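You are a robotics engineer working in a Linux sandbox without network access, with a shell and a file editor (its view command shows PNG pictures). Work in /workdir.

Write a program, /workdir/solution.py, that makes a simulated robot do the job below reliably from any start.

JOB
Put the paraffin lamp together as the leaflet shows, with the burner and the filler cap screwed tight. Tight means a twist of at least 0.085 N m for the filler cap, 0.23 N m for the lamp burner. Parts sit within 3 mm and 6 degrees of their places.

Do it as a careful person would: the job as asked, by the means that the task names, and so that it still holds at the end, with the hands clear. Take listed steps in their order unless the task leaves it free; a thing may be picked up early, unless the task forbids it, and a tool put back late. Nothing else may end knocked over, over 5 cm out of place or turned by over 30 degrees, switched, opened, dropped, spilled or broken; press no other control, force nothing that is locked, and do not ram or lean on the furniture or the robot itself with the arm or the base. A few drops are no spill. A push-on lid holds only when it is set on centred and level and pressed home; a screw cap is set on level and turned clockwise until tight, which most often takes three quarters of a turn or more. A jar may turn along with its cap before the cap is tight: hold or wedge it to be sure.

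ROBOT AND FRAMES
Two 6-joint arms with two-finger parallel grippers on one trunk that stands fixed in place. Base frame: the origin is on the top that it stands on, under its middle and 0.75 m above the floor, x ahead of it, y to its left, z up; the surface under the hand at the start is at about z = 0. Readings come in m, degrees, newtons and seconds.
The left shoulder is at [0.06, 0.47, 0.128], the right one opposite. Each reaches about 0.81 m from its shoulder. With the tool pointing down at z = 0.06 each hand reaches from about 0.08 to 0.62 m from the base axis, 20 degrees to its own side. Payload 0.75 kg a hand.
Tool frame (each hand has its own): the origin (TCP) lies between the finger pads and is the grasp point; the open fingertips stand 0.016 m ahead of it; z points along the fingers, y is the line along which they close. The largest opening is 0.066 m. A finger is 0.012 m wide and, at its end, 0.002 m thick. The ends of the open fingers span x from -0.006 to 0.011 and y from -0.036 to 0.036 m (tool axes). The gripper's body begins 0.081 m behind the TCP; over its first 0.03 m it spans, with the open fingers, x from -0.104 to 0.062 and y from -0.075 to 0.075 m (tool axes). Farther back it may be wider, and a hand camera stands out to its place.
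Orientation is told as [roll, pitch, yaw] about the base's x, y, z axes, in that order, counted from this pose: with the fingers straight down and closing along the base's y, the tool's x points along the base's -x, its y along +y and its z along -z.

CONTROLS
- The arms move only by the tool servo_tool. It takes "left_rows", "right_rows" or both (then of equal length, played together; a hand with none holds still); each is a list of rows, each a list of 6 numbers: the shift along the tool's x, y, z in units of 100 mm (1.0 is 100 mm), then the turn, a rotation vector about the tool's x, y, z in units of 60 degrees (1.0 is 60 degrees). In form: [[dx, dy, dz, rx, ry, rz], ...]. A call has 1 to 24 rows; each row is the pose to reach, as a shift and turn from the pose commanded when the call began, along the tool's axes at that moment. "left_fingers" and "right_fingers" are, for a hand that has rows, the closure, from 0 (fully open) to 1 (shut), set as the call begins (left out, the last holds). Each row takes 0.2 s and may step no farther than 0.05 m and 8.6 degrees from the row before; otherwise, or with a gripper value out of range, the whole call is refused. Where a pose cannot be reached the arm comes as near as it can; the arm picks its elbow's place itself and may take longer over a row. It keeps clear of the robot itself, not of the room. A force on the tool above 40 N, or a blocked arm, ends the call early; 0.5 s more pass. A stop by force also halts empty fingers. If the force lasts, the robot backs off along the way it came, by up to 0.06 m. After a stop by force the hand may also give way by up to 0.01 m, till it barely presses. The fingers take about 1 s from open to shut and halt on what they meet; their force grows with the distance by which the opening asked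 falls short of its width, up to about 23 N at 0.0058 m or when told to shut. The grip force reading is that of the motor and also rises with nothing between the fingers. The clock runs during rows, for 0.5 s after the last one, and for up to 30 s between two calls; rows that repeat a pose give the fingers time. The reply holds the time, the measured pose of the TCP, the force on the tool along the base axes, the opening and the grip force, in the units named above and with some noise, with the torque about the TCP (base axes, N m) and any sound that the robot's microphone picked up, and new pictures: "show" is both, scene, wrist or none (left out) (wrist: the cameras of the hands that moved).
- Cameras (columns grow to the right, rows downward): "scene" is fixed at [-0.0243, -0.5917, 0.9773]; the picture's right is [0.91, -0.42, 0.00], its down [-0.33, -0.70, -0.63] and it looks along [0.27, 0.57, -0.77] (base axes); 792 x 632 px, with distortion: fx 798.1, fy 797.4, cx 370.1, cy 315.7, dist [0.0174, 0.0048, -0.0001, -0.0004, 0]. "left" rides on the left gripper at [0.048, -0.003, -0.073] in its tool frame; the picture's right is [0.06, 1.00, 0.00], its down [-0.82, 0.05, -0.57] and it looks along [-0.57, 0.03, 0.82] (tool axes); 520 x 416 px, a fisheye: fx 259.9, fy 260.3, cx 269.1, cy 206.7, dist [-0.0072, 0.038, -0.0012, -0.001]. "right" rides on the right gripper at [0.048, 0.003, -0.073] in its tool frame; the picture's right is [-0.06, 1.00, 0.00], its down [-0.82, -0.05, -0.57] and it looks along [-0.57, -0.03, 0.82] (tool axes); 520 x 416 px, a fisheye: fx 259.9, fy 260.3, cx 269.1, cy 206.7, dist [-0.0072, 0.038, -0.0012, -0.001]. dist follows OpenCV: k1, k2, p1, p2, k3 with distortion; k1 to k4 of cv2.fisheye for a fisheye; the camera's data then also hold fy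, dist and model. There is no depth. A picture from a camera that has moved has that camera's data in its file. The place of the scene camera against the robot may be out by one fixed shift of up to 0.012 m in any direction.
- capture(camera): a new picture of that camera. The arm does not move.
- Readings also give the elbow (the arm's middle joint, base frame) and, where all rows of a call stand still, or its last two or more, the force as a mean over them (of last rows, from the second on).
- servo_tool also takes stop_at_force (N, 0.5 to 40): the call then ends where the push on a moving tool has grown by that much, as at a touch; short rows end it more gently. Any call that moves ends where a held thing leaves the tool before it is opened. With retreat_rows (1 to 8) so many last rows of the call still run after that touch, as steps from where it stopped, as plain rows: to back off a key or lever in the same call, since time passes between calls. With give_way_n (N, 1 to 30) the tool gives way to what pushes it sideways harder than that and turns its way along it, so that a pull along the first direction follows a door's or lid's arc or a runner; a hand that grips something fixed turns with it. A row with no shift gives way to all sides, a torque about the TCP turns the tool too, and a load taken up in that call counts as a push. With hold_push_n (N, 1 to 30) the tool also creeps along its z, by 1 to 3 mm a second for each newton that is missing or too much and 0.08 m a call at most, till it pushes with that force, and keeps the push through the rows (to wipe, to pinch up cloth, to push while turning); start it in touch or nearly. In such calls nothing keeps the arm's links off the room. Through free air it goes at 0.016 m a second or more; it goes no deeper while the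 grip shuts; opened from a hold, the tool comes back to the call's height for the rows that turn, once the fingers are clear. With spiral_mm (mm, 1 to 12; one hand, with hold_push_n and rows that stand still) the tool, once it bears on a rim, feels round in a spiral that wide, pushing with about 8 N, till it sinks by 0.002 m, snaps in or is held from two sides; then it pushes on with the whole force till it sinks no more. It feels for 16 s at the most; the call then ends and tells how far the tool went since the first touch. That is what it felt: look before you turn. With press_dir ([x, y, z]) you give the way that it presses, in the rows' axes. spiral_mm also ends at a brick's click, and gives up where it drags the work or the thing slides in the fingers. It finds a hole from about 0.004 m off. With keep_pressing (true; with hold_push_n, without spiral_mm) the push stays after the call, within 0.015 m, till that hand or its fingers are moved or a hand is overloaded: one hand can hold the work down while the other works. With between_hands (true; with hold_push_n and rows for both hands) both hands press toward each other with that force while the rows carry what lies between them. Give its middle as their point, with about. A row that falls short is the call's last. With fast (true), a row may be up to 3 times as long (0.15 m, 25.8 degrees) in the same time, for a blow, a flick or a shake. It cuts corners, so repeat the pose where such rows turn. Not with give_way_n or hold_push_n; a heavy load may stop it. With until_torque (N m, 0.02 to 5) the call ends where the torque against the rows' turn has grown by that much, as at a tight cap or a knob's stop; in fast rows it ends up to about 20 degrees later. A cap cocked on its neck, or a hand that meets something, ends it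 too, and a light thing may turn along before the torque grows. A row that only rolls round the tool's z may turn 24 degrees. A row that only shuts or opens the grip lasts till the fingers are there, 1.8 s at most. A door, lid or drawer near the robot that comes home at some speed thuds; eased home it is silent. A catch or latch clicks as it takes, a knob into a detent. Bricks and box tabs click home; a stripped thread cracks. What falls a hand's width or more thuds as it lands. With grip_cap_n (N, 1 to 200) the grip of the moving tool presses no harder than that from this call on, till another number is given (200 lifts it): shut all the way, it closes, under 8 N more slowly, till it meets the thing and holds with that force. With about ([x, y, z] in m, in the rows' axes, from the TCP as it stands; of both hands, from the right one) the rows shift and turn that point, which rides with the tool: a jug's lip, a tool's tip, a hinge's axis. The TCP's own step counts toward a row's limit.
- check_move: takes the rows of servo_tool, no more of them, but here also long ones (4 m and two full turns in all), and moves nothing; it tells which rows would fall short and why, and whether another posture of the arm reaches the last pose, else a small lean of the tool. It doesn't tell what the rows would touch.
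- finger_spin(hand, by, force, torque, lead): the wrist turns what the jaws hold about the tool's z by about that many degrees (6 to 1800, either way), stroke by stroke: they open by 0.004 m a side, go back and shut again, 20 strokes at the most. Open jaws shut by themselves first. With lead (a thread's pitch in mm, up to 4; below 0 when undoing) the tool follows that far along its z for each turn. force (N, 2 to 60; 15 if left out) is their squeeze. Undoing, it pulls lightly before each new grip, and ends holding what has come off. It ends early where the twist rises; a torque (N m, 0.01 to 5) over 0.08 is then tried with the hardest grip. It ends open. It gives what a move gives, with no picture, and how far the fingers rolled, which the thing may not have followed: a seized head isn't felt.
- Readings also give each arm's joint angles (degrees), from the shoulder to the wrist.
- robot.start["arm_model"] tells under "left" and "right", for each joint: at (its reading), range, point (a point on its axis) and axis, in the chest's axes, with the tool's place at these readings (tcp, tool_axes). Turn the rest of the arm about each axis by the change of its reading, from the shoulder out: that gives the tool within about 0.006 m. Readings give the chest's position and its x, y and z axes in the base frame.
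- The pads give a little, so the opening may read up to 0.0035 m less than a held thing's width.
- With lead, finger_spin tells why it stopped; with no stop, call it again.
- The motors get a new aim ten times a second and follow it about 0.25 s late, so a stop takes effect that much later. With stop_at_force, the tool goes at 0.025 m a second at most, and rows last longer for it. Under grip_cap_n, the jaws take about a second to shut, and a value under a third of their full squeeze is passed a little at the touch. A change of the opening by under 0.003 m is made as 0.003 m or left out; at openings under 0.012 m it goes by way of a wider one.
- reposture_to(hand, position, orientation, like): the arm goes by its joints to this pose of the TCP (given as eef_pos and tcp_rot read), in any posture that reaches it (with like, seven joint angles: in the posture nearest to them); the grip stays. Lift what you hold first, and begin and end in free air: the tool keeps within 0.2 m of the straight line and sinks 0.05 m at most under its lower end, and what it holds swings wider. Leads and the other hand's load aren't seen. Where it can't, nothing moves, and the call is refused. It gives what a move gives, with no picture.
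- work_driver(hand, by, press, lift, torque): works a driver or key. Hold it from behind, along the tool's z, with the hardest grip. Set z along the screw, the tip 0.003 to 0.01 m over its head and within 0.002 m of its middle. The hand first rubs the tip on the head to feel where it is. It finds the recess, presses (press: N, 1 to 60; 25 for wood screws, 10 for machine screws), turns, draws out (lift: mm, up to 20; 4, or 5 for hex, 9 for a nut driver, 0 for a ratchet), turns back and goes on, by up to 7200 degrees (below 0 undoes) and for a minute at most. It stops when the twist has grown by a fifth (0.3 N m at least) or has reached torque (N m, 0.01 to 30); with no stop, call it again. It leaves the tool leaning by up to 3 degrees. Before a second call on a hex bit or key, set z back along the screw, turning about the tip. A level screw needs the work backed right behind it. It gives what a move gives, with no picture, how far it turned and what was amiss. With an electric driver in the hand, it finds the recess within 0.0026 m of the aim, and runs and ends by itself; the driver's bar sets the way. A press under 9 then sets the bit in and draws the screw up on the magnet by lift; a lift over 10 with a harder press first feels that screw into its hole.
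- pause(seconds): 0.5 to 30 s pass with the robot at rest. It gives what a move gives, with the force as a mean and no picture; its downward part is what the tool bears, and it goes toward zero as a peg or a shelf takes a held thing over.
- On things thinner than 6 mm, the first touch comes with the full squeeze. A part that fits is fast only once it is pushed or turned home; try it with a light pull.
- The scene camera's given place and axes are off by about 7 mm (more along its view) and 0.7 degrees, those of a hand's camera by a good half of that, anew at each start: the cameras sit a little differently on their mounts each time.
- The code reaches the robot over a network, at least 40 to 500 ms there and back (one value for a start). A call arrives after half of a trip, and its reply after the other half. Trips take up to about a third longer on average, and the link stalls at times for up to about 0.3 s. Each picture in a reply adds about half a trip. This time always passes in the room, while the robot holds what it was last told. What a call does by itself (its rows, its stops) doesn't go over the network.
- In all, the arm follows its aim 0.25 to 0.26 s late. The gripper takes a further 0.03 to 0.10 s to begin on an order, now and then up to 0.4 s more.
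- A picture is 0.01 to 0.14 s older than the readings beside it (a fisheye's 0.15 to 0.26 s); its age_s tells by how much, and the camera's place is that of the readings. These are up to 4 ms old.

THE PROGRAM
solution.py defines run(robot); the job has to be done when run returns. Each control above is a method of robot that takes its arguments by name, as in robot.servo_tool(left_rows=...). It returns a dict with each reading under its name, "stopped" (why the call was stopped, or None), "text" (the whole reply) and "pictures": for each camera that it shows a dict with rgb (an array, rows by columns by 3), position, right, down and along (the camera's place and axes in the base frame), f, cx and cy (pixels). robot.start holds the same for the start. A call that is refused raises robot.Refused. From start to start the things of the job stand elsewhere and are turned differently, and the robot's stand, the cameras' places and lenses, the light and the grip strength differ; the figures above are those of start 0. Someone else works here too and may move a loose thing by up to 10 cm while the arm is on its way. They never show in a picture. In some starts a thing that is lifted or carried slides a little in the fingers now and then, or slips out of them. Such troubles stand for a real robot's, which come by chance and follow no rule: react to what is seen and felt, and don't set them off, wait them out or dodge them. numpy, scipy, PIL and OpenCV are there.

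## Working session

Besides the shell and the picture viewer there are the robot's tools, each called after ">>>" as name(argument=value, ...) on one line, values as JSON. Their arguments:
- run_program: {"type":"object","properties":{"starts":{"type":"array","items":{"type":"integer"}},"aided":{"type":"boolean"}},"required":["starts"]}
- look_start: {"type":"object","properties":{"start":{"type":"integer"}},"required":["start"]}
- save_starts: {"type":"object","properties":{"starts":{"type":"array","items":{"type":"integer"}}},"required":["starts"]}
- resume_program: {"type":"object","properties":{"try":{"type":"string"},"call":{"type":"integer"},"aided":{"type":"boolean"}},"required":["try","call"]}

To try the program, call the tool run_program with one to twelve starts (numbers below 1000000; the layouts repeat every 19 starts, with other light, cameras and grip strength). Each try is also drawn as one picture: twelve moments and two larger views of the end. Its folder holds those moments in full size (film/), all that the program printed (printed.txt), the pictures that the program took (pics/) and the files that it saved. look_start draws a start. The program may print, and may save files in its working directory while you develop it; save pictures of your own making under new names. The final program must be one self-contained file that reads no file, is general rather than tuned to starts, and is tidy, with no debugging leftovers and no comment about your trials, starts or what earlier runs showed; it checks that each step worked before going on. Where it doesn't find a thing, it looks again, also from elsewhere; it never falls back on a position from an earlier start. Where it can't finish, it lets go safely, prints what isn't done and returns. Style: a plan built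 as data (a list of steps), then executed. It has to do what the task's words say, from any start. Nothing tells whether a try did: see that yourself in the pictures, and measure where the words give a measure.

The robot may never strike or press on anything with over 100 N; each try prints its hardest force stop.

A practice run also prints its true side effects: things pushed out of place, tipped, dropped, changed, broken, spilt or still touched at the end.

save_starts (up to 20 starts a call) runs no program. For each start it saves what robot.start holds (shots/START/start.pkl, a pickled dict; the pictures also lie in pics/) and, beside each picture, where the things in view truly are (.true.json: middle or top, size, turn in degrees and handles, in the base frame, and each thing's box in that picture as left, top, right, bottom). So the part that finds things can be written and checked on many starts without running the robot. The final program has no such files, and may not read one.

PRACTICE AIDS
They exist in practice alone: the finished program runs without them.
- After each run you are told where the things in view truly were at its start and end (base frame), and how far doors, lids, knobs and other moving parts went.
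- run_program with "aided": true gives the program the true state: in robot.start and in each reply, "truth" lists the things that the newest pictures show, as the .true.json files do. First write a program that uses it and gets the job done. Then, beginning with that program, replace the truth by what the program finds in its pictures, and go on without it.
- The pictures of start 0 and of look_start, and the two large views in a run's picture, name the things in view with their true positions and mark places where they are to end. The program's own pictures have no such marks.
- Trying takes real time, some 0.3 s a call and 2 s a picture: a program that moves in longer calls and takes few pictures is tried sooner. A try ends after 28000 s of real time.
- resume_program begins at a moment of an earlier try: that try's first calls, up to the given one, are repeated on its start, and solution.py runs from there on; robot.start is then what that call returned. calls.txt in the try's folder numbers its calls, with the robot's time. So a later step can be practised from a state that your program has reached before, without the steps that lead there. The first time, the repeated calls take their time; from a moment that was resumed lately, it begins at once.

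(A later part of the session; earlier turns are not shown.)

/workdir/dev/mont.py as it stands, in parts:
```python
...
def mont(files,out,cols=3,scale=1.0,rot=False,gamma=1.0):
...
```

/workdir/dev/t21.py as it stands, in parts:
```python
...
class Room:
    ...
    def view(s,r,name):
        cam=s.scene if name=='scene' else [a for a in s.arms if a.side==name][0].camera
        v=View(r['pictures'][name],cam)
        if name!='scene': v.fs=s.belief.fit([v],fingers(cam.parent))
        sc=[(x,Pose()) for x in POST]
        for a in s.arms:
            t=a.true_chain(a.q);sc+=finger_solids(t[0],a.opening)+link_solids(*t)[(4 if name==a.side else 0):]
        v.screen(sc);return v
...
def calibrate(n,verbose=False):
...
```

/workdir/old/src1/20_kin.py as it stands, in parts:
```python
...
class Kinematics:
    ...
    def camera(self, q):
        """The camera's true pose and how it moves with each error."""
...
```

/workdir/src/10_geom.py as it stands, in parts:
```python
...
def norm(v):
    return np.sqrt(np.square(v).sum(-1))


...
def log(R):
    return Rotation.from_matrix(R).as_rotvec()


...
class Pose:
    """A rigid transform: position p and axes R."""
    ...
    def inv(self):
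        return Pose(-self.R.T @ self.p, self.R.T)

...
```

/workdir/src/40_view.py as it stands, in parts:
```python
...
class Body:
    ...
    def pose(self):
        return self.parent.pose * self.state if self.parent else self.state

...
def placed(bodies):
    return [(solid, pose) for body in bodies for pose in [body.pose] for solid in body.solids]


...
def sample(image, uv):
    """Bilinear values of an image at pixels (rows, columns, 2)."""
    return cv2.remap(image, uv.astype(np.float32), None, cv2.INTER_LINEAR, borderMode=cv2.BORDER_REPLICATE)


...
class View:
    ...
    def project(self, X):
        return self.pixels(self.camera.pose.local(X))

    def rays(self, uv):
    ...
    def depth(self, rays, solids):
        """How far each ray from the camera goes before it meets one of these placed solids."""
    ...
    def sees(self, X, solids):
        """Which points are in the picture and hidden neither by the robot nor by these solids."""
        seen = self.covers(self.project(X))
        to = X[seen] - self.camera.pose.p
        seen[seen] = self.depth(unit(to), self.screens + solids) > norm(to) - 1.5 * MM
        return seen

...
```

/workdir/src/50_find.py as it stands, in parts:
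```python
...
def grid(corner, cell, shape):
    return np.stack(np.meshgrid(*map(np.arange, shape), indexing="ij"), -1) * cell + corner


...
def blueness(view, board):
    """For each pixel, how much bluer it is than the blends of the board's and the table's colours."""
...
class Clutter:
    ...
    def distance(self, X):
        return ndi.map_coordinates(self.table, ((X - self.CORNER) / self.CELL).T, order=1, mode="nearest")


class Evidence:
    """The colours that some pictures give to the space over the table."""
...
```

```bash
cd /workdir && cat src/45_belief.py src/50_find.py src/60_arm.py
```

```text
# ---------------------------------------------------------------- estimating poses

def spread(shift, turn, about=(0, 0, 0)):
    """Covariance of a pose that may shift (mm) and turn (degrees) about a point (from its origin)."""
    root = carried(np.diag(np.r_[np.ones(3) * shift * MM, np.ones(3) * turn * DEG]), -np.array(about, float))
    return root @ root.T


class Belief:
    """The joint uncertainty of some states, kept up to date with pictures (an iterated Kalman filter)."""

    def __init__(self):
        self.slots, self.P = {}, np.zeros((0, 0))
        self.random = np.random.default_rng(0)

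    def reset(self, item, covariance):
        if item not in self.slots:
            self.slots[item] = slice(len(self.P), len(self.P) + len(covariance))
            self.P = np.pad(self.P, (0, len(covariance)))
        slot = self.slots[item]
        self.P[slot], self.P[:, slot] = 0, 0
        self.P[slot, slot] = covariance

    def loosen(self, item, covariance):
        self.P[self.slots[item], self.slots[item]] += covariance

    def fade(self, arm, keep):
        """Forget a share of the errors that hold only near one posture."""
        at = np.r_[self.slots[arm]][arm.PASSING]
        self.P[at] *= keep
        self.P[:, at] *= keep
        self.P[at, at] += (1 - keep ** 2) * arm.SPREAD[arm.PASSING] ** 2
        arm.state[arm.PASSING] *= keep

    def stacked(self, links):
        J = np.zeros((6, len(self.P)))
        for item, block in links.items():
            if item in self.slots:
                J[:, self.slots[item]] = block
        return J

    def move(self, step):
        for item, slot in self.slots.items():
            item.nudge(step[slot])

    def search(self, outlines, root):
        """The likeliest of the states within the uncertainty, by particles that move to ever sharper edges."""
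        flows = [outline.locate(self) @ root for outline in outlines]
        normal = np.vstack([np.einsum("ni,nij->nj", o.normal, flow) for o, flow in zip(outlines, flows)])
        _, size, ways = np.linalg.svd(normal / np.sqrt(len(normal)), full_matrices=False)
        size, ways = size[size > 0.5], ways[size > 0.5]
        if not len(size):
            return np.zeros(len(root))
        flows = [flow @ ways.T for flow in flows]
        z, top = self.random.normal(0, 1.3, (500, len(size))), int(np.clip(np.log2(size[0] / 2.5), 0, 3))
        z[0] = 0
        for level in np.repeat(np.arange(top, -1, -1), 4):
            merit = sum(o.merit(o.uv + (flow @ z.T).transpose(2, 0, 1), level) for o, flow in zip(outlines, flows))
            best = z[np.argsort(np.square(z).sum(1) / 2 - 120 * merit / len(normal))[:24]]
            jump = np.minimum(0.8, 1.5 * 2 ** level / size) * self.random.uniform(0.1, 1, (240, 1))
            z = np.vstack([best, np.repeat(best, 10, 0) + jump * self.random.normal(size=jump.shape)])
        return best[0] @ ways

    def fit(self, views, body, others=(), least=0.3):
        """Move the states till the body's edges lie on those of the pictures.

        Returns the share of its edges that were found, or None if too few are in sight; under the
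        share `least`, nothing changes. `length` is then how many pixels of edge were looked for.
        """
        def outlines(gap):
            found = [Outline(view, body, others, gap) for view in views]
            return [outline for outline in found if len(outline.X) * outline.gap > 25]

        before = {item: item.state for item in self.slots}
        root = np.linalg.cholesky(self.P + 1e-13 * np.eye(len(self.P)))
        lines, support = outlines(4.0), None
        if lines:
            z = self.search(lines, root)
            self.move(root @ z)
            lines = outlines(2.5)
        for sigma in (2.5, 1.8, 1.3, 1.0, 0.9, 0.9) if lines else ():
            H, pull, found = np.eye(len(z)), -z, []
            for line in lines:
                flow = line.locate(self)
                A = np.einsum("ni,nij->nj", line.normal, flow) @ root
                offset, weight = line.nearest(sigma)
                found.append(weight.sum() * line.gap)
                weight = weight * min(line.gap / 12, 25 / (weight.sum() + 1)) / (0.4 ** 2 + (0.2 * MM * line.scale) ** 2)
                H, pull = H + A.T @ (A * weight[:, None]), pull + A.T @ (weight * offset)
            step = np.linalg.solve(H, pull)
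            self.move(root @ step)
            self.length = sum(len(line.X) * line.gap for line in lines)
            z, support = z + step, sum(found) / self.length
        if support is not None and support >= least:
            self.P = root @ np.linalg.solve(H, root.T)
        else:
            for item, state in before.items():
                item.state = state
        return support


# ---------------------------------------------------------------- finding things

def grid(corner, cell, shape):
    return np.stack(np.meshgrid(*map(np.arange, shape), indexing="ij"), -1) * cell + corner


def find_board(views):
    """The board's rough pose: where its rectangle best covers the green of the pictures."""
    X = grid((-0.1, -0.7, BOARD_TOP), 0.01, (100, 150, 1))[:, :, 0]
    green, count = 0, 1e-3
    for view in views:
        rgb, seen = sample(view.rgb, view.project(X)), view.sees(X.reshape(-1, 3), []).reshape(X.shape[:2])
        green, count = green + seen * np.clip(np.log(rgb[..., 1] / rgb[..., 0]) / 0.15 - 0.3, -1, 1), count + seen
    around, best = grid((-0.45, -0.45, BOARD_TOP / 2), 0.01, (91, 91, 1)).reshape(-1, 3), []
    for turn in np.arange(-90, 90, 3) * DEG:
        away = BOARD[0].distance(around @ rz(turn)).reshape(91, 91)
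        match = cv2.filter2D(green / count, -1, np.where(away < 0, 1.0, -1.0 * (away < 0.04)), borderType=0)
        best.append((match.max(), Pose(X.reshape(-1, 3)[match.argmax()] * [1, 1, 0], rz(turn))))
    return max(best, key=lambda found: found[0])[1]


def ground(board, X):
    """The height of what lies under these points: board or table."""
    return BOARD_TOP * (BOARD[0].distance(board.pose.local(X * [1, 1, 0] + EZ * BOARD_TOP / 2)) < 0)


def set_down(body, R, over, board):
    """The body's pose with these axes, resting with its middle over a point."""
    pose = Pose(over - R @ body.middle, R)
    X = pose(body.points)
    return pose.shifted(EZ * (ground(board, X) - X[:, 2]).max())


def resting(body, board, shift):
    """How a loose body may differ from its pose: freely along the ground, and in tilt at the board's edge."""
    pose = body.pose
    level = np.ptp(ground(board, pose(body.points))) == 0 and pose(body.points)[:, 2].min() < BOARD_TOP + 3 * MM
    tilt = np.clip(angle(pose.z, EZ * np.sign(pose.z[2] + 1e-9)) / DEG, 0.5, 2.5) if level else 2 * shift
    return spread([shift, shift, 0.5 if level else shift / 2], [tilt, tilt, 2.5 * shift], pose.R @ body.middle)


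def blueness(view, board):
    """For each pixel, how much bluer it is than the blends of the board's and the table's colours."""
    X = grid((-0.23, -0.45, BOARD_TOP / 2), 0.02, (24, 46, 1)).reshape(-1, 3)
    away, X = BOARD[0].distance(X), board.pose(X)
    seen, tones = view.sees(X, []), np.diff(np.log(view.rgb))
    zones = seen & (away < 0), seen & (away > 0.02)
    if min(zone.sum() for zone in zones) < 25:
        return None
    green, wood = (np.median(sample(tones, view.project(X[zone])[None])[0], 0) for zone in zones)
    slope = np.clip((green[1] - wood[1]) / max(green[0] - wood[0], 0.1), 0.1, 0.7)
    return tones[..., 1] - green[1] - slope * (tones[..., 0] - green[0])


class Clutter:
    """Whatever else stands on the table, as columns up to the first height that a picture sees through."""

    CORNER, CELL, SHAPE = np.array([-0.06, -0.7, 0.005]), 0.01, (90, 140, 40)

    def __init__(self, heights):
        solid = np.arange(self.SHAPE[2]) < heights[..., None]
        solid[0, 0, 0] = True
        self.table = (ndi.distance_transform_edt(~solid) - ndi.distance_transform_edt(solid)) * self.CELL

    def distance(self, X):
        return ndi.map_coordinates(self.table, ((X - self.CORNER) / self.CELL).T, order=1, mode="nearest")


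class Evidence:
    """The colours that some pictures give to the space over the table."""

    CORNER, CELL, SHAPE = np.array([-0.06, -0.52, 0.0025]), 5 * MM, (164, 228, 30)
    BANDS = {"brass": (-9, -0.09), "white": (0.05, 0.24), "dark": (0.05, 0.24), "glass": (0.035, 0.2),
             "blue": (0.2, 9)}

    def __init__(self, views, board, known):
        self.board, self.known = board, []
        self.casts = {view: cast for view in views for cast in [blueness(view, board)] if cast is not None}
        self.cells = {view: self.pixels(view, grid(self.CORNER, self.CELL, self.SHAPE)) for view in self.casts}
        self.open = {view: np.ones(cast.shape, bool) for view, cast in self.casts.items()}
        self.places = grid(self.CORNER, self.CELL, self.SHAPE[:2] + (1,)).reshape(-1, 3)
        self.on_board = ground(board, self.places).reshape(self.SHAPE[:2]) > 0
        for view in self.casts:
            self.cover(view, view.screens)
        for body in known:
            self.explain(body)

    @staticmethod
    def pixels(view, X):
        uv = view.project(X)
        return np.int32((np.rint(uv) @ [1, view.size[0]]) * view.covers(uv))

    def cover(self, view, solids):
        uv = grid((1, 1), 3, (view.size + 2) // 3)
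        hidden = np.isfinite(view.depth(view.rays(uv).reshape(-1, 3), solids)).reshape(uv.shape[:2]).T
        hidden = ndi.binary_dilation(hidden).repeat(3, 0).repeat(3, 1)
        self.open[view] &= ~hidden[:view.size[1], :view.size[0]]
        self.open[view][0, 0] = False

    def explain(self, body):
        self.known.append(body)
        for view in self.casts:
            self.cover(view, placed([body]))

    def volume(self, tint):
        """From 1 where all pictures show this tint to -1 where all show table or board."""
        (low, high), total, count = self.BANDS[tint], 0, 1.0
        for view, cast in self.casts.items():
            match = np.clip(np.minimum(cast - low, high - cast) / 0.03 + 0.5, 0, 1)
            vote = np.float32(match - (1 - match) * np.where(np.abs(cast) < 0.1, 1, 0.3)) * self.open[view]
            total, count = total + vote.ravel()[self.cells[view]], count + self.open[view].ravel()[self.cells[view]]
        return total / count

    def clutter(self):
        X, through, blocked = grid(Clutter.CORNER, Clutter.CELL, Clutter.SHAPE[:2] + (28,)), 0, 0
        for view, cast in self.casts.items():
            at, plain = self.pixels(view, X), ndi.binary_opening(np.abs(cast) < 0.035, iterations=2)
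            through = through + (plain & self.open[view]).ravel()[at]
            blocked = blocked + (~plain & self.open[view]).ravel()[at]
        heights = np.cumprod(through == 0, 2).sum(2) * (blocked[..., 0] > 1)
        return Clutter(ndi.grey_closing(ndi.grey_opening(heights, 4), 4))

    def matches(self, body, R, volumes):
        """For each place on the ground, how well the body with these axes fills its tints and no more."""
        rng, inner = np.random.default_rng(0), []
        for solid in body.solids:
            inner += [(solid.tint, point) for point in solid.surface(5 * MM)]
        inner = [inner[i] for i in rng.choice(len(inner), 70)]
        X = (np.array([point for _, point in inner]) - body.middle) @ R.T
        floor = ((body.points - body.middle) @ R[2]).min()
        outer = ConvexHull(X[:, :2]).vertices
        outer = X[outer] + 12 * MM * unit(X[outer] * [1, 1, 0])
        probes = [(tint, x, 1 / len(X)) for (tint, _), x in zip(inner, X)]
        probes += [(body.solids[0].tint, x, -1 / len(outer)) for x in outer]
        maps = np.zeros((2,) + self.SHAPE[:2], np.float32)
        for level in (0, 1):
            for tint, x, weight in probes:
                i, j, k = np.rint((x + EZ * (level * BOARD_TOP - floor - self.CORNER[2])) / self.CELL).astype(int)
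                maps[level] += weight * volumes[tint][np.clip(k, 0, self.SHAPE[2] - 1),
                                                      20 + i:20 + i + self.SHAPE[0], 20 + j:20 + j + self.SHAPE[1]]
        return np.where(self.on_board, maps[1], maps[0])

    def guesses(self, body, tilts):
        """Poses at which the colours suggest the body, resting at one of these tilts (degrees)."""
        volumes = {tint: np.pad(self.volume(tint).transpose(2, 0, 1), ((0, 0), (20, 20), (20, 20)))
                   for tint in {solid.tint for solid in body.solids}}
        for tilt in tilts:
            turns = [rz(heading * DEG) @ ry(tilt * DEG) for heading in range(0, 360, 15 if tilt % 180 else 360)]
            maps = np.array([self.matches(body, R, volumes) for R in turns])
            top = maps.max(0)
            peaks = np.flatnonzero((top == ndi.maximum_filter(top, 7)) & (top > max(0.15, top.max() / 2)))
            for at in peaks[np.argsort(-top.flat[peaks])][:4]:
                best, place = maps.reshape(len(turns), -1)[:, at].argmax(), self.places[at]
                pose = set_down(body, turns[best], place, self.board)
                yield pose, top.flat[at]
                X = pose(body.points)
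                off = ground(self.board, X) == 0
                if tilt % 180:
                    yield set_down(body, turns[best - len(turns) // 2], place, self.board), top.flat[at]
                elif 0.3 < off.mean() < 1:
                    outward = unit((X[off].mean(0) - X[~off].mean(0)) * [1, 1, 0])
                    lean = exp(np.cross(EZ, outward) * 18 * DEG)
                    yield set_down(body, lean @ turns[best], place, self.board), top.flat[at]

    def test(self, body, pose, shift):
        """Fit the body from this pose; returns where it ends and the share and length of its edges that show."""
        trial, belief = Body(body.name, body.solids, pose), Belief()
        trial.points = body.points
        belief.reset(trial, resting(trial, self.board, shift))
        support = belief.fit(list(self.casts), trial, self.known, 0)
        return trial.state, support or 0, belief.length if support else 0

    def find(self, body, tilts):
        """The body's likeliest pose, and how sure that is."""
        trials = [(*self.test(body, pose, 4), match) for pose, match in self.guesses(body, tilts)]
        trials.sort(key=lambda trial: -sureness(*trial[1:]))
        trials = [(*self.test(body, pose, 3), match) for pose, _, _, match in trials[:3]] + trials
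        self.trials = trials
        return max([(sureness(*trial[1:]), trial[0]) for trial in trials] or [(0, None)], key=lambda best: best[0])

    def turn(self, body):
        """Turn the body about its axis till its solids off the axis lie on their edges."""
        sides = Body("sides", [s for s in body.solids if norm(s.middle[:2]) > 0.01])
        axial = Body("rest", [s for s in body.solids if s not in sides.solids], body.pose)

        def merit(pose):
            sides.state = pose
            outlines = [Outline(view, sides, self.known + [axial]) for view in self.casts]
            return sum(o.merit(o.uv[None], 0)[0] - 0.15 * len(o.X) for o in outlines if len(o.locate(Belief())))

        if sides.solids:
            turns = np.arange(0, 360 / len(sides.solids), 3) * DEG
            body.state = max((body.pose * Pose(R=rz(turn)) for turn in turns), key=merit)
            body.state = self.test(body, body.state, 1)[0]

    def assign(self, wanted):
        """Place the wanted bodies (each with its tilts), the surest first; returns those not found."""
        found = {body: self.find(body, tilts) for body, tilts in wanted.items()}
        while found:
            body = max(found, key=lambda candidate: found[candidate][0])
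            if found[body][0] < 1.5:
                break
            body.sure, body.state, body.parent = *found.pop(body), None
            self.turn(body)
            self.explain(body)
            for other, (_, pose) in found.items():
                if pose is None or norm(pose.p - body.state.p) < 0.15 or found[other][0] < 5:
                    found[other] = self.find(other, wanted[other])
        return list(found)


def sureness(support, length, match):
    return (support - 0.18) * np.sqrt(length) * min(match + 0.3, 1)


# ---------------------------------------------------------------- moving an arm

class Trouble(Exception):
    """A step did not go as planned."""


class Arm(Kinematics):
    """An arm with its readings; its moves make up for the sag and friction of the joints."""

    STIFFNESS = np.array([2.5, 4, 5.5, 1.2, 2, 0.25]) / DEG

    def __init__(self, robot, side, listener):
        self.robot, self.side, self.listener = robot, side, listener
        model = robot.start["arm_model"][side]
        signs = np.array([-1, 1, 1, -1, 1, -1.0]) if model["axis"][0][2] < 0 else np.ones(6)
        super().__init__(np.array(model["point"][1]) + np.round(robot.start["chest position"], 3), signs)
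        self.take(robot.start)
        self.camera = Body("camera", [], self.reading.inv() * camera_pose(robot.start["pictures"][side]), self)
        self.aim, self.way, self.learned = self.q, np.zeros(6), np.zeros((2, 6))
        self.held = None

    def take(self, reply):
        self.reply, self.opening = reply, reply[self.side + "_opening"]
        self.reading = Pose(reply[self.side + "_eef_pos"],
                            Rotation.from_euler("xyz", reply[self.side + "_tcp_rot"], degrees=True).as_matrix() @ DOWN)
        coarse = np.delete(reply[self.side + "_joint angles"], 2) * DEG
        fine = self.solve_read(self.reading, coarse)
        self.q = fine if fine is not None and np.abs(fine - coarse).max() < 0.4 * DEG else coarse

    def sync(self):
        """Command the pose that the arm has, so that the command is known."""
        here = self.q
        self.listener(self.robot.reposture_to(
            hand=self.side, position=list(self.reply[self.side + "_eef_pos"]),
            orientation=list(self.reply[self.side + "_tcp_rot"]), like=list(self.reply[self.side + "_joint angles"])))
        self.aim, self.way = here, np.zeros(6)

    def send(self, aims, width=None, **options):
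        """Command these joint angles, one row each."""
        if width is not None:
            options[self.side + "_fingers"] = float(np.clip(1 - width / WIDEST, 0, 1))
        for part in np.array_split(aims, (len(aims) + 23) // 24):
            start = self.read(self.aim).inv()
            steps = [start * self.read(aim) for aim in part]
            rows = [np.r_[step.p * 10, log(step.R) / DEG / 60].tolist() for step in steps]
            reply = self.robot.servo_tool(**{self.side + "_rows": rows}, **options)
            self.listener(reply)
            self.aim = part[-1]
            if reply["stopped"] or "out of reach" in reply["text"]:
                self.sync()
                raise Trouble(f"the {self.side} arm stopped: {reply['stopped'] or 'out of reach'}")

    def lead(self, q, way):
        """How far the command must lie beyond q for joints that move this way."""
        load = self.gravity(q)
        sag = np.array([0, 0.15 + 0.13 * load[1], 0.4, 0, 0.6 * load[4], 0]) * DEG
        drag = np.array([0.16, 0.25 + 0.1 * abs(load[1]), 0.45, 0.12, 0.22, 0.17]) * DEG
        return way * drag - sag + self.learned[0] + way * self.learned[1]

    def follow(self, path, pace=1.0, learn=True, **options):
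        """Go through these joint readings; pace 1 is about 0.13 m/s."""
        stations = [self.q]
        for q in path:
            span = np.abs(q - stations[-1])
            size = max(span @ [0.6, 0.6, 0.45, 0.15, 0.2, 0] / (32 * MM), norm(span) / (5 * DEG))
            stations += list(np.linspace(stations[-1], q, int(size / pace) + 2)[1:])
        if pace > 0.3:
            stations[-1:] = [stations[-1] + (stations[-2] - stations[-1]) * left for left in (0.4, 0.1, 0)]
        aims, last = [], self.q
        for q in stations[1:]:
            moves = np.abs(q - last) > 0.03 * DEG
            self.way, last = np.where(moves, np.sign(q - last), self.way), np.where(moves, q, last)
            aims.append(q + self.lead(q, self.way))
        self.send(aims + aims[-1:], **options)
        if learn:
            miss = np.clip(path[-1] - self.q, -0.5 * DEG, 0.5 * DEG)
            self.learned += [0.35 * miss, 0.3 * miss * self.way]

    def line(self, start, goal, near):
        """Joint readings along a straight way of the tool, or None."""
        way, path = start.to(goal), [near]
        for part in np.linspace(0, 1, int(max(norm(way[:3]) / (15 * MM), norm(way[3:]) / (4 * DEG))) + 2)[1:]:
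            path.append(self.solve(start.nudged(way * part), path[-1], slack=2 * DEG))
            if path[-1] is None or np.abs(path[-1] - path[-2]).max() > 30 * DEG:
                return None
        return path[1:]

    def glide(self, goal, pace=0.3, **options):
        path = self.line(self.pose, goal, self.q)
        if path is None:
            raise Trouble(f"the {self.side} arm can't go straight on")
        self.follow(path, pace, **options)

    def settle(self, goal, within=0.5 * MM):
        for _ in range(4):
            miss = self.pose.to(goal)
            if norm(miss[:3]) < within and norm(miss[3:]) < 0.5 * DEG:
                return
            self.glide(goal)

    def open(self, width):
        self.send([self.aim] * 4, width)

    def shut(self, force):
        self.send([self.aim] * 7, 0, grip_cap_n=force)

    def press(self, force):
        """Bear straight down from where the tool rests."""
        tool, at, axes = self.chain(self.q)
        torque = np.cross(axes, tool.p - at) @ (-force * EZ)
        self.way = np.r_[np.clip(torque[:5] / 0.5, -1, 1), self.way[5]]
        aim = np.r_[(self.q + self.lead(self.q, self.way) + torque / self.STIFFNESS)[:5], self.aim[5]]
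        self.send([*np.linspace(self.aim, aim, 5)[1:], aim])
```

```bash
cd /workdir && cat dev/nl.py dev/t21.py dev/t23.py dev/y_survey.py mk.sh; sed -n 1,12p dev/t22.py; python3 show_truth.py
```

```text
import glob,json,pickle,time,sys
for f in sorted(glob.glob('/workdir/src/*.py')): exec(compile(open(f).read(),f,'exec'))
from mont import mont
def draw(im,uv,col=(255,0,0),sc=1,r=1):
    for a in np.reshape(uv,(-1,2)):
        if np.isfinite(a).all() and abs(a).max()<3000: cv2.circle(im,(int(((a[0]+.5)*sc-.5)*16),int(((a[1]+.5)*sc-.5)*16)),int(r*16),col,-1,cv2.LINE_AA,4)
np.set_printoptions(precision=2,suppress=True,linewidth=200)
def start(s): return pickle.load(open(f'/workdir/shots/{s}/start.pkl','rb'))
def survey_log(s): return pickle.load(open(glob.glob(f'/workdir/runs/01[78]_start{s}')[0]+'/log.pkl','rb'))
def overlay(v,bodies,sc=1,screens=False,g=.75):
    im=cv2.resize(np.uint8(255*(np.clip(v.rgb[...,::-1]-12,0,255)/255)**g),None,fx=sc,fy=sc,interpolation=cv2.INTER_CUBIC)
    for b in bodies:
        o=Outline(v,b,bodies,3)
        if len(o.X):
            o.locate(Belief());e,w=o.nearest(1.)
            draw(im,o.uv[w>.3],(0,255,0),sc,.55);draw(im,o.uv[w<=.3],(0,0,255),sc,.55)
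    if screens:
        for s,p in v.screens:
            X,_=s.edges(p.local(v.camera.pose.p),.004)
            if len(X): draw(im,v.project(p(X)),(255,255,0),sc,.6)
    return im[::-1,::-1].copy() if v.fisheye else im
from nl import *
class Room:
    def __init__(s,start):
        class R: pass
        R.start=start;s.belief=Belief();s.arms=[Arm(R,h,None) for h in ('left','right')]
        for a in s.arms: s.belief.reset(a,np.diag(a.SPREAD**2));s.belief.reset(a.camera,spread(3,.35));a.mount0=a.camera.state
        s.scene=Body('camera',[],camera_pose(start['pictures']['scene']));s.belief.reset(s.scene,spread(7,.7))
    def hear(s,r):
        for a in s.arms:
            q=a.q
            if 'left_opening' in r: a.take(r)
            elif a.side in r['pictures']: a.q=a.solve_read(camera_pose(r['pictures'][a.side])*a.mount0.inv(),np.zeros(6))
            else: a.q=a.solve_read(Pose([.26,.5 if a.side=='left' else -.5,.31],tool_axes(0)),np.zeros(6))
            s.belief.fade(a,np.exp(-norm(a.q-q)/(40*DEG)))
    def view(s,r,name):
        cam=s.scene if name=='scene' else [a for a in s.arms if a.side==name][0].camera
        v=View(r['pictures'][name],cam)
        if name!='scene': v.fs=s.belief.fit([v],fingers(cam.parent))
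        sc=[(x,Pose()) for x in POST]
        for a in s.arms:
            t=a.true_chain(a.q);sc+=finger_solids(t[0],a.opening)+link_solids(*t)[(4 if name==a.side else 0):]
        v.screen(sc);return v
def fingers(a): return Body('fingers',[Lines(np.vstack([(FINGER_LINES+[0,a.opening/2,0])*[1,side,1] for side in (-1,1)]))],Pose(),a)
def find_board(views):
    cell=.01;x,y=np.meshgrid(np.arange(-.1,.9,cell),np.arange(-.7,.8,cell),indexing='ij');X=np.stack([x,y,0*x+BOARD_TOP],-1)
    G=np.zeros(x.shape);W=G+1e-3
    for v in views:
        c=sample(v.rgb,v.project(X));seen=v.sees(X.reshape(-1,3),[]).reshape(x.shape)
        G+=seen*np.clip(np.log(c[...,1]/c[...,0])/.15-.3,-1,1);W+=seen
    best=[];k=np.stack(np.meshgrid(*[np.arange(-45,46)*cell]*2,[BOARD_TOP/2],indexing='ij'),-1).reshape(-1,3)
    for t in np.arange(-90,90,3)*DEG:
        d=BOARD[0].distance(k@rz(t)).reshape(91,91);m=cv2.filter2D(G/W,-1,np.where(d<0,1.,-1.*(d<.04)),borderType=0)
        best.append((m.max(),X.reshape(-1,3)[m.argmax()]*[1,1,0],t))
    _,p,t=max(best,key=lambda b:b[0]);return Pose(p,rz(t))
def calibrate(n,verbose=False):
    L=survey_log(n);room=Room(L[0]);B=room.belief;V=[room.view(L[0],'scene')];room.hear(L[1]);V.append(room.view(L[1],'scene'))
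    board=Body('board',BOARD,find_board(V));B.reset(board,spread([20,20,.2],[.02,.02,2]));sup=[B.fit(V,board)];fs=[]
    for r in L[2:]:
        room.hear(r);h=list(r['pictures'])[0];a=[a for a in room.arms if a.side==h][0];v=room.view(r,h)
        fs.append(v.fs)
        sup.append(B.fit([v],board));V.append(v);v.freeze();v.board=board.pose
    for v in V:
        v.freeze();b=Belief();b.reset(v.camera,spread(3,.2));b.fit([v],board)
    if verbose: print(n,board.pose.p*1e3,np.array(sup,float),np.array(fs,float))
    T={t['name']:t for r in L for t in r['truth']}
    return room,board,V,T
if __name__=='__main__':
    P=[]
    for n in map(int,sys.argv[1:]):
        t=time.time();room,board,V,T=calibrate(n,True);print(time.time()-t)
        P+=[cv2.resize(overlay(v,[board],screens=True),(520,416)) for v in V]
    mont(P[:8],'/workdir/tmp/a.png',3)
from t22 import *
TILTS={'lamp font':[0],'opal lamp shade':[0,180],'shade ring':[0,180],'lamp burner':[0,100,180],'lamp chimney':[0,96,180],'round wick':[0,90,180],'flame spreader':[0,75,180],'filler cap':[0,90,180]}
def detect(n):
    room,board,V,T=calibrate(n);t0=time.time();E=Evidence(V,board,[]);W=board.pose*Pose(T['lamp board']['centre'][:2]+[0]).inv()
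    Bs={Body(name,SH[name]):tl for name,tl in TILTS.items()};miss=E.assign(Bs);L=[]
    for b in Bs:
        if b in miss: L.append('MISS '+b.name);continue
        t=T[b.name];d=norm(b.pose(b.middle)-W(t['centre']))*1e3;dt=angle(b.pose.z,EZ)/DEG-t['tilt'];yaw=np.arctan2(b.pose.R[1,0],b.pose.R[0,0])/DEG-t['yaw']
        L.append('%s %.0f d%.0f t%.0f%s%s'%(b.name.split()[-1][:4],b.sure,d,dt,' y%.0f'%((yaw+180)%360-180) if 'font' in b.name else ' y%.0f'%((yaw+60)%120-60) if 'ring' in b.name else '',' !!!' if d>5 or abs(dt)>6 else ''))
    print(n,'%.0fs'%(time.time()-t0),' | '.join(L),flush=True);return E,V,Bs,board
if __name__=='__main__':
    for n in map(int,sys.argv[1:]): detect(n)
import pickle
SURVEY=[(0.15,0.24,0.29,0,0),(0.29,0.21,0.30,0,0),(0.44,0.19,0.31,0,18)]
PARK=(0.26,0.50,0.31,0,0)
def post(arm,x,y,z,h,l):
    s=1 if arm.side=='left' else -1
    return arm.solve(Pose([x,s*y,z],tool_axes(s*h*DEG,l*DEG)))
def run(robot):
    LOG=[];arms=[]
    def hear(r):
        for a in arms: a.take(r)
    arms+=[Arm(robot,s,hear) for s in ('left','right')]
    for a in arms: a.sync()
    for a in arms: a.follow([post(a,*PARK)])
    LOG.append(robot.capture(camera='scene'))
    for a in arms:
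        for s in SURVEY:
            q=post(a,*s);a.follow([q]);print(a.side,np.round((a.q-q)/DEG,2));LOG.append(robot.capture(camera=a.side))
        a.follow([post(a,*PARK)])
    pickle.dump([robot.start]+LOG,open('log.pkl','wb'))
#!/bin/sh
cd /workdir; cat old/src1/10_geom.py old/src1/20_kin.py dev/x_arm.py dev/x_cal0.py dev/x_com.py dev/$1.py > solution.py
from t21 import *
SH={'lamp font':FONT,'filler cap':CAP,'round wick':WICK,'lamp burner':BURNER,'flame spreader':SPREADER,'shade ring':RING,'lamp chimney':CHIMNEY,'opal lamp shade':SHADE}
def true_bodies(board,V,T,fit=True):
    W=board.pose*Pose(T['lamp board']['centre'][:2]+[0]).inv();out=[]
    for n,sh in SH.items():
        t=T[n]
        if t['tilt']>3: continue
        b=Body(n,sh,W*Pose(t['centre'][:2]+[t['foot_top_z'][0]],rz(t['yaw']*DEG)));out.append(b);b.true=b.state
    return out
if __name__=='__main__':
  D={}
  for n in range(19):
0 font 0.29,0.09,0.012 | cap 0.22,0.42,0.012 | wick 0.22,0.33,0.012 | burn 0.25,-0.05,0.012 | spre 0.38,-0.26,0.012 | ring 0.43,-0.09,0.012 | chim 0.14,0.31,0.000 | shad 0.38,0.36,0.012
      cam [-0.0243 -0.5917  0.9773] 798 L [0.3001, 0.2926, 0.3236] R [0.3003, -0.4698, 0.3263] [] (416, 520, 3) 259.9
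1 font 0.29,0.04,0.012 | cap 0.25,0.24,0.012 | wick 0.15,-0.04,0.000 | burn 0.31,-0.27,0.012 | spre 0.48,-0.05,0.000 | ring 0.47,-0.18,0.012 | chim 0.43,0.15,0.012 | shad 0.35,0.40,0.012
      cam [-0.2087  0.8605  1.1709] 888 L [0.2774, 0.0855, 0.2842] R [0.269, -0.1077, 0.2843] [] (416, 520, 3) 259.9
2 font 0.29,0.04,0.012 | cap 0.15,0.28,0.000 | wick 0.42,-0.01,0.012 | burn 0.15,0.18,-0.007 T18 | spre 0.40,-0.12,0.012 | ring 0.37,-0.26,0.012 | chim 0.06,0.11,-0.017 T96 | shad 0.38,0.31,0.012
      cam [-0.2999  1.0151  1.5229] 888 L [0.2856, 0.2099, 0.2856] R [0.2836, -0.0626, 0.2834] [] (416, 520, 3) 259.9
3 font 0.29,0.04,0.012 | cap 0.40,0.14,0.012 | wick 0.14,0.32,-0.004 T90 | burn 0.49,-0.08,-0.004 T19 | spre 0.37,-0.12,0.012 | ring 0.40,-0.26,0.012 | chim 0.21,0.18,0.012 | shad 0.36,0.32,0.012
      cam [-0.4461 -1.2902  1.2098] 888 L [0.2947, 0.1973, 0.2852] R [0.3008, -0.4699, 0.3261] [] (416, 520, 3) 259.9
4 font 0.29,0.04,0.012 | cap 0.13,0.23,0.000 T180 | wick 0.45,-0.01,0.012 | burn 0.26,-0.11,0.012 | spre 0.15,-0.05,0.000 | ring 0.43,-0.20,0.012 | chim 0.21,0.37,0.012 | shad 0.35,0.33,0.012
      cam [-0.6859  0.757   1.3568] 888 L [0.3192, 0.1551, 0.2847] R [0.3264, -0.1382, 0.2843] [] (416, 520, 3) 259.9
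5 font 0.29,0.04,0.012 | cap 0.21,0.30,0.012 | wick 0.22,0.36,0.012 | burn 0.15,-0.27,-0.009 T22 | spre 0.43,-0.14,0.012 | ring 0.39,-0.29,0.012 | chim 0.60,0.01,-0.008 T96 | shad 0.38,0.31,0.012
      cam [0.0105 0.6166 0.8795] 663 L [0.3242, 0.1439, 0.2844] R [0.2786, -0.0811, 0.2836] [] (416, 520, 3) 259.9
6 font 0.29,0.04,0.012 | cap 0.14,0.04,0.000 | wick 0.20,0.22,0.012 | burn 0.43,-0.09,0.012 | spre 0.26,-0.09,0.012 | ring 0.42,-0.25,0.012 | chim 0.42,0.17,0.012 | shad 0.30,0.39,0.012
      cam [-0.1198  0.7121  0.8034] 844 L [0.293, 0.2002, 0.2851] R [0.2872, -0.0437, 0.2834] [] (416, 520, 3) 259.9
7 font 0.29,0.04,0.012 | cap 0.18,0.02,0.012 | wick 0.35,0.18,0.012 | burn 0.20,-0.26,0.012 | spre 0.07,0.09,-0.002 T90 | ring 0.45,-0.14,0.012 | chim 0.43,0.17,0.012 | shad 0.38,0.40,0.012
      cam [-0.2643 -0.4065  0.7798] 742 L [0.3043, 0.182, 0.2844] R [0.273, -0.0985, 0.2836] [] (416, 520, 3) 259.9
8 font 0.29,0.04,0.012 | cap 0.26,0.19,0.012 | wick 0.19,0.24,0.012 | burn 0.49,-0.09,-0.007 T20 | spre 0.22,-0.27,0.012 | ring 0.47,-0.27,0.012 | chim 0.43,0.11,0.012 | shad 0.35,0.32,0.012
      cam [-0.2556 -0.9833  0.8892] 888 L [0.2967, 0.1945, 0.2856] R [0.2791, -0.0797, 0.2835] [] (416, 520, 3) 259.9
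9 font 0.29,0.04,0.012 | cap 0.40,0.08,0.012 | wick 0.14,0.19,0.000 | burn 0.24,-0.30,0.012 | spre 0.42,-0.31,0.012 | ring 0.45,-0.17,0.012 | chim 0.23,0.29,0.012 | shad 0.39,0.25,0.012
      cam [-0.3662  0.85    1.0503] 888 L [0.2677, 0.1118, 0.2846] R [0.3196, -0.1531, 0.2847] [] (416, 520, 3) 259.9
10 font 0.29,0.09,0.012 | cap 0.18,0.18,0.012 | wick 0.14,0.24,0.000 | burn 0.15,0.06,-0.005 T19 | spre 0.42,0.10,0.012 | ring 0.42,-0.20,0.012 | chim 0.59,0.00,-0.008 T96 | shad 0.35,0.35,0.012
      cam [-0.1739  0.5149  0.9619] 740 L [0.3421, 0.3818, 0.2858] R [0.3005, -0.4698, 0.3259] [] (416, 520, 3) 259.9
11 font 0.29,0.04,0.012 | cap 0.19,0.14,0.012 | wick 0.23,0.39,0.012 | burn 0.18,-0.13,0.012 | spre 0.29,-0.27,0.012 | ring 0.41,-0.27,0.012 | chim 0.39,0.23,0.012 | shad 0.26,0.27,0.012
      cam [-0.0913 -0.6241  0.8295] 798 L [0.2989, 0.1902, 0.2851] R [0.2861, -0.0499, 0.2834] [] (416, 520, 3) 259.9
12 font 0.29,0.04,0.012 | cap 0.41,0.10,0.012 | wick 0.13,-0.07,-0.007 T90 | burn 0.15,-0.24,-0.006 T19 | spre 0.32,-0.09,0.012 | ring 0.44,-0.17,0.012 | chim 0.14,0.26,0.000 | shad 0.34,0.29,0.012
      cam [0.0169 0.2968 1.0972] 652 L [0.281, 0.0734, 0.2835] R [0.2903, -0.2017, 0.2855] [] (416, 520, 3) 259.9
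13 font 0.29,0.04,0.012 | cap 0.19,0.37,0.012 | wick 0.12,-0.04,-0.006 T90 | burn 0.17,0.18,0.012 | spre 0.18,-0.18,0.012 | ring 0.47,-0.10,0.012 | chim 0.43,0.04,0.012 | shad 0.33,0.38,0.012
      cam [-0.2402 -0.6263  0.861 ] 820 L [0.3306, 0.3532, 0.2859] R [0.3004, -0.4699, 0.3259] [] (416, 520, 3) 259.9
14 font 0.29,0.09,0.012 | cap 0.18,0.06,0.012 | wick 0.19,0.38,0.012 | burn 0.23,-0.07,0.012 | spre 0.42,-0.26,0.012 | ring 0.41,-0.10,0.012 | chim 0.24,0.27,0.012 | shad 0.38,0.36,0.012
      cam [-0.654 -1.058  1.305] 888 L [0.3131, 0.2787, 0.2857] R [0.3006, -0.4699, 0.3259] [] (416, 520, 3) 259.9
15 font 0.29,0.09,0.012 | cap 0.25,0.39,0.012 | wick 0.33,-0.06,0.012 | burn 0.15,0.22,-0.007 T22 | spre 0.19,-0.03,0.012 | ring 0.46,-0.09,0.012 | chim 0.39,0.23,0.012 | shad 0.38,0.45,0.012
      cam [-0.1179 -0.4333  1.0142] 888 L [0.3767, 0.4226, 0.2859] R [0.3007, -0.4697, 0.3267] [] (416, 520, 3) 259.9
16 font 0.29,0.04,0.012 | cap 0.42,0.28,0.012 | wick 0.12,0.16,-0.002 T90 | burn 0.27,-0.26,0.012 | spre 0.41,-0.09,0.012 | ring 0.43,-0.23,0.012 | chim 0.36,0.20,0.012 | shad 0.35,0.40,0.012
      cam [-0.4273  1.0522  1.4701] 888 L [0.3188, 0.1558, 0.2851] R [0.2708, -0.1046, 0.2842] [] (416, 520, 3) 259.9
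17 font 0.29,0.09,0.012 | cap 0.14,0.12,0.000 T180 | wick 0.27,0.36,0.012 | burn 0.32,-0.11,0.012 | spre 0.46,0.04,0.012 | ring 0.48,-0.17,-0.018 T17 | chim 0.06,0.12,-0.017 T96 | shad 0.38,0.36,0.012
      cam [-0.6106  1.0232  1.3501] 888 L [0.3323, 0.2548, 0.285] R [0.3005, -0.4699, 0.3267] [] (416, 520, 3) 259.9
18 font 0.29,0.04,0.012 | cap 0.15,0.23,0.000 | wick 0.41,0.08,0.012 | burn 0.14,0.07,0.000 | spre 0.15,-0.08,0.000 | ring 0.45,-0.23,0.012 | chim 0.26,0.21,0.012 | shad 0.38,0.31,0.012
      cam [-0.2122 -0.5567  0.8191] 769 L [0.29, 0.2042, 0.2855] R [0.2853, -0.0522, 0.2837] [] (416, 520, 3) 259.9
```

View /workdir/start0/pics/000_scene.png

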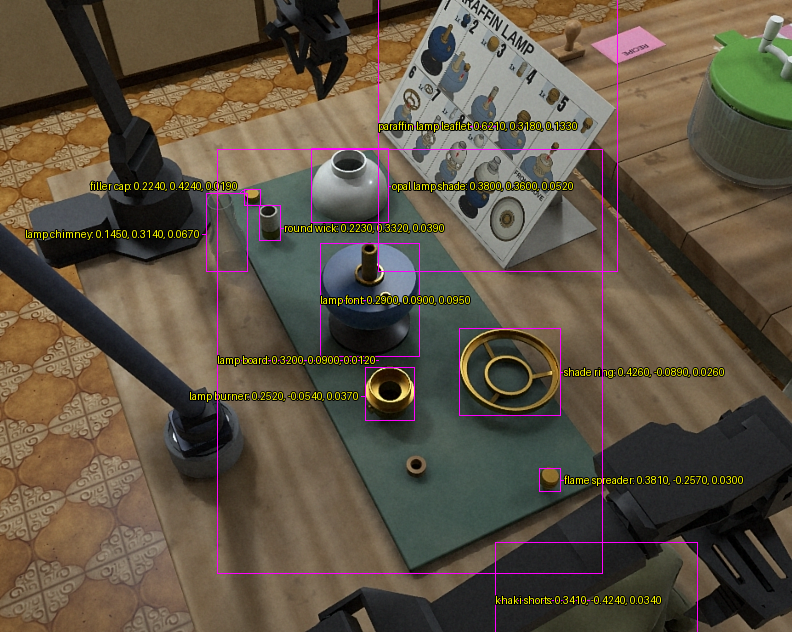

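```bash
cd /workdir && cat > dev/t24.py <<'E'
from t23 import *
P=[]
for n in map(int,sys.argv[2:]):
    room,board,V,T=calibrate(n);E=Evidence(V,board,[]);W=board.pose*Pose(T['lamp board']['centre'][:2]+[0]).inv()
    c=W(T[sys.argv[1]]['centre']);row=[]
    for v in V[1:]:
        if v not in E.casts or not v.sees(c[None],[])[0]: continue
        u=v.project(c);s=v.f[0]/norm(c-v.camera.pose.p)*.055
        M=np.array([[s/60,0,u[0]-s],[0,s/60,u[1]-s]])
        a=cv2.warpAffine(np.uint8(255*(np.clip(v.rgb[...,::-1]-12,0,255)/255)**.7),M,(120,120),flags=cv2.WARP_INVERSE_MAP|cv2.INTER_LINEAR)
        b=cv2.warpAffine(np.float32(E.casts[v]),M,(120,120),flags=cv2.WARP_INVERSE_MAP|cv2.INTER_LINEAR)
        b=np.uint8(np.clip(np.dstack([b/.15,0*b,-b/.3]),0,1)*255)
        im=np.vstack([a,b]) if not v.fisheye else np.vstack([a[::-1,::-1],b[::-1,::-1]])
        row.append(im)
    row+=[np.zeros((240,120,3),np.uint8)]*(7-len(row));P.append(np.hstack(row))
h=(len(P)+1)//2;P+=[0*P[0]]*(2*h-len(P))
cv2.imwrite('/workdir/tmp/a.png',np.hstack([np.vstack(P[:h]),np.vstack(P[h:])]))
E
python3 dev/t24.py 'round wick' 0 5 7 8 11 14 17 18 && echo ok
```

```text
ok
```

View /workdir/tmp/a.png

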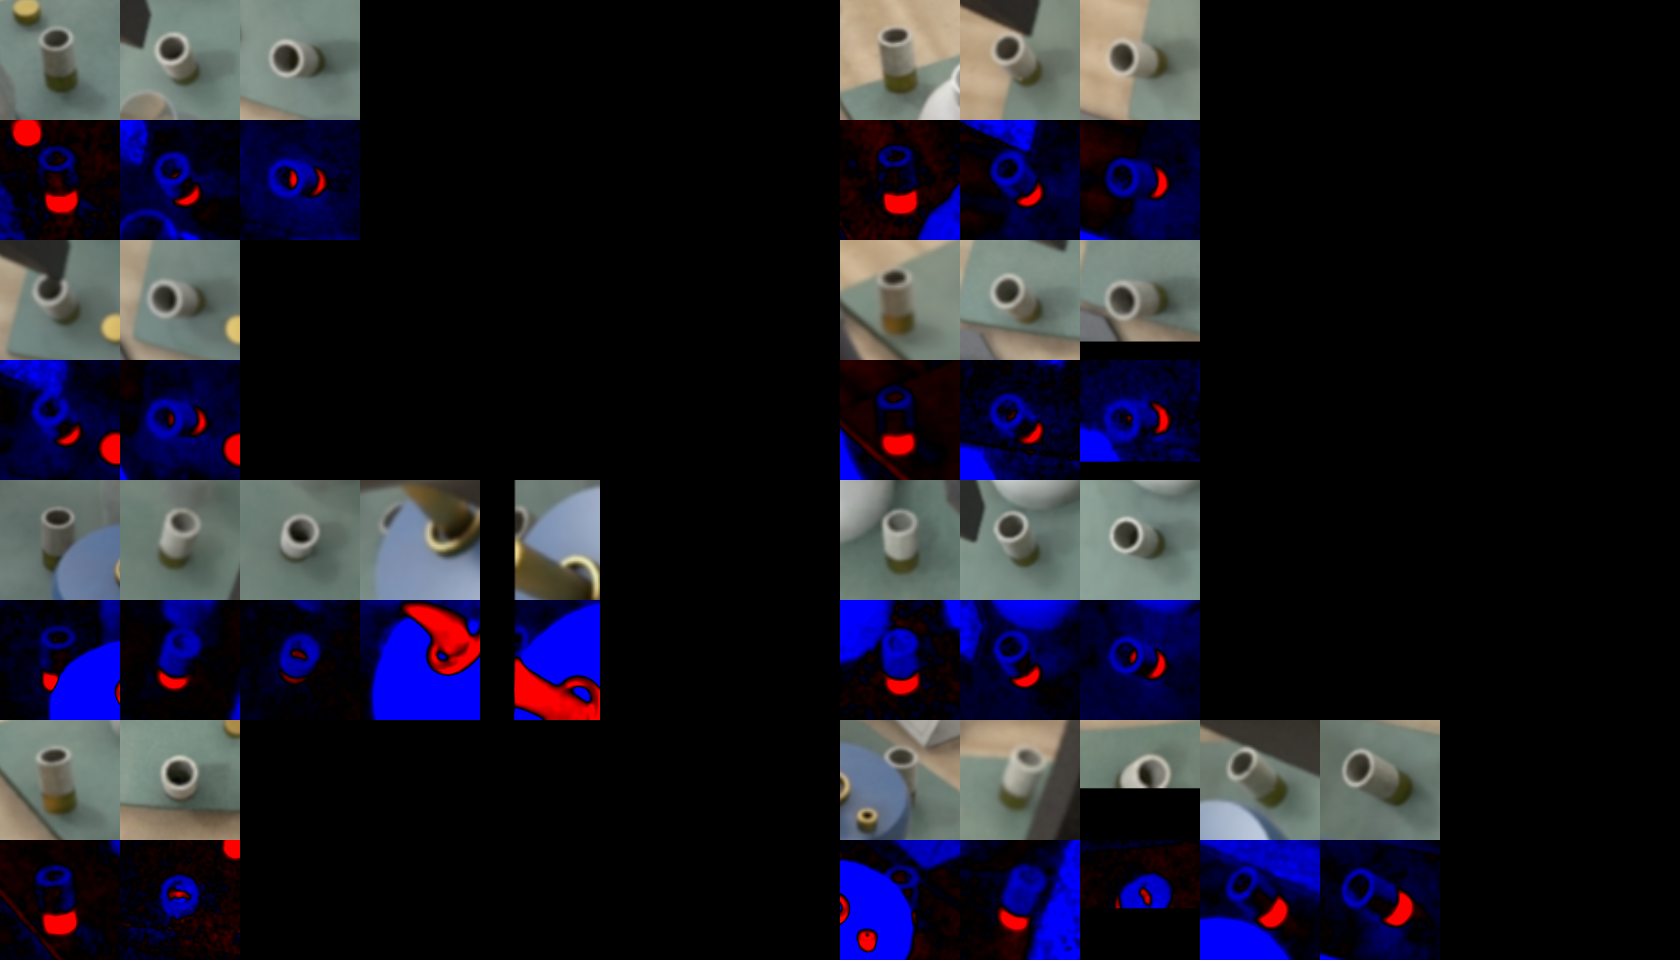

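```bash
cd /workdir && cat > dev/t25.py <<'E'
from t23 import *
def tones2(view,board):
    X = grid((-0.23, -0.45, BOARD_TOP / 2), 0.02, (24, 46, 1)).reshape(-1, 3)
    away, X = BOARD[0].distance(X), board.pose(X)
    seen, tones = view.sees(X, []), np.diff(np.log(view.rgb))
    zones = seen & (away < 0), seen & (away > 0.02)
    if min(zone.sum() for zone in zones) < 25: return None
    green, wood = (np.median(sample(tones, view.project(X[zone])[None])[0], 0) for zone in zones)
    uv=grid((0,0),1,view.size).reshape(-1,2)
    on=np.isfinite(view.depth(view.rays(uv),placed([board]))).reshape(view.size).T
    u=(tones[...,0]-wood[0])/(green[0]-wood[0])
    return np.maximum(ndi.binary_erosion(on,iterations=3)*(1-u),~ndi.binary_dilation(on,iterations=3)*u)
P=[]
for n in map(int,sys.argv[1:]):
    room,board,V,T=calibrate(n)
    for v in (V[1],V[2],V[3]):
        f=tones2(v,board);c=blueness(v,board)
        a=np.uint8(255*(np.clip(v.rgb[...,::-1]-12,0,255)/255)**.7)
        b=np.uint8(np.clip(np.dstack([c/.15,f/.5,-c/.3]),0,1)*255)
        P+=[cv2.resize(x[::-1,::-1] if v.fisheye else x,(400,320)) for x in (a,b)]
mont(P,'/workdir/tmp/a.png',4)
E
python3 dev/t25.py 0 4 && echo ok
```

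```text
ok
```

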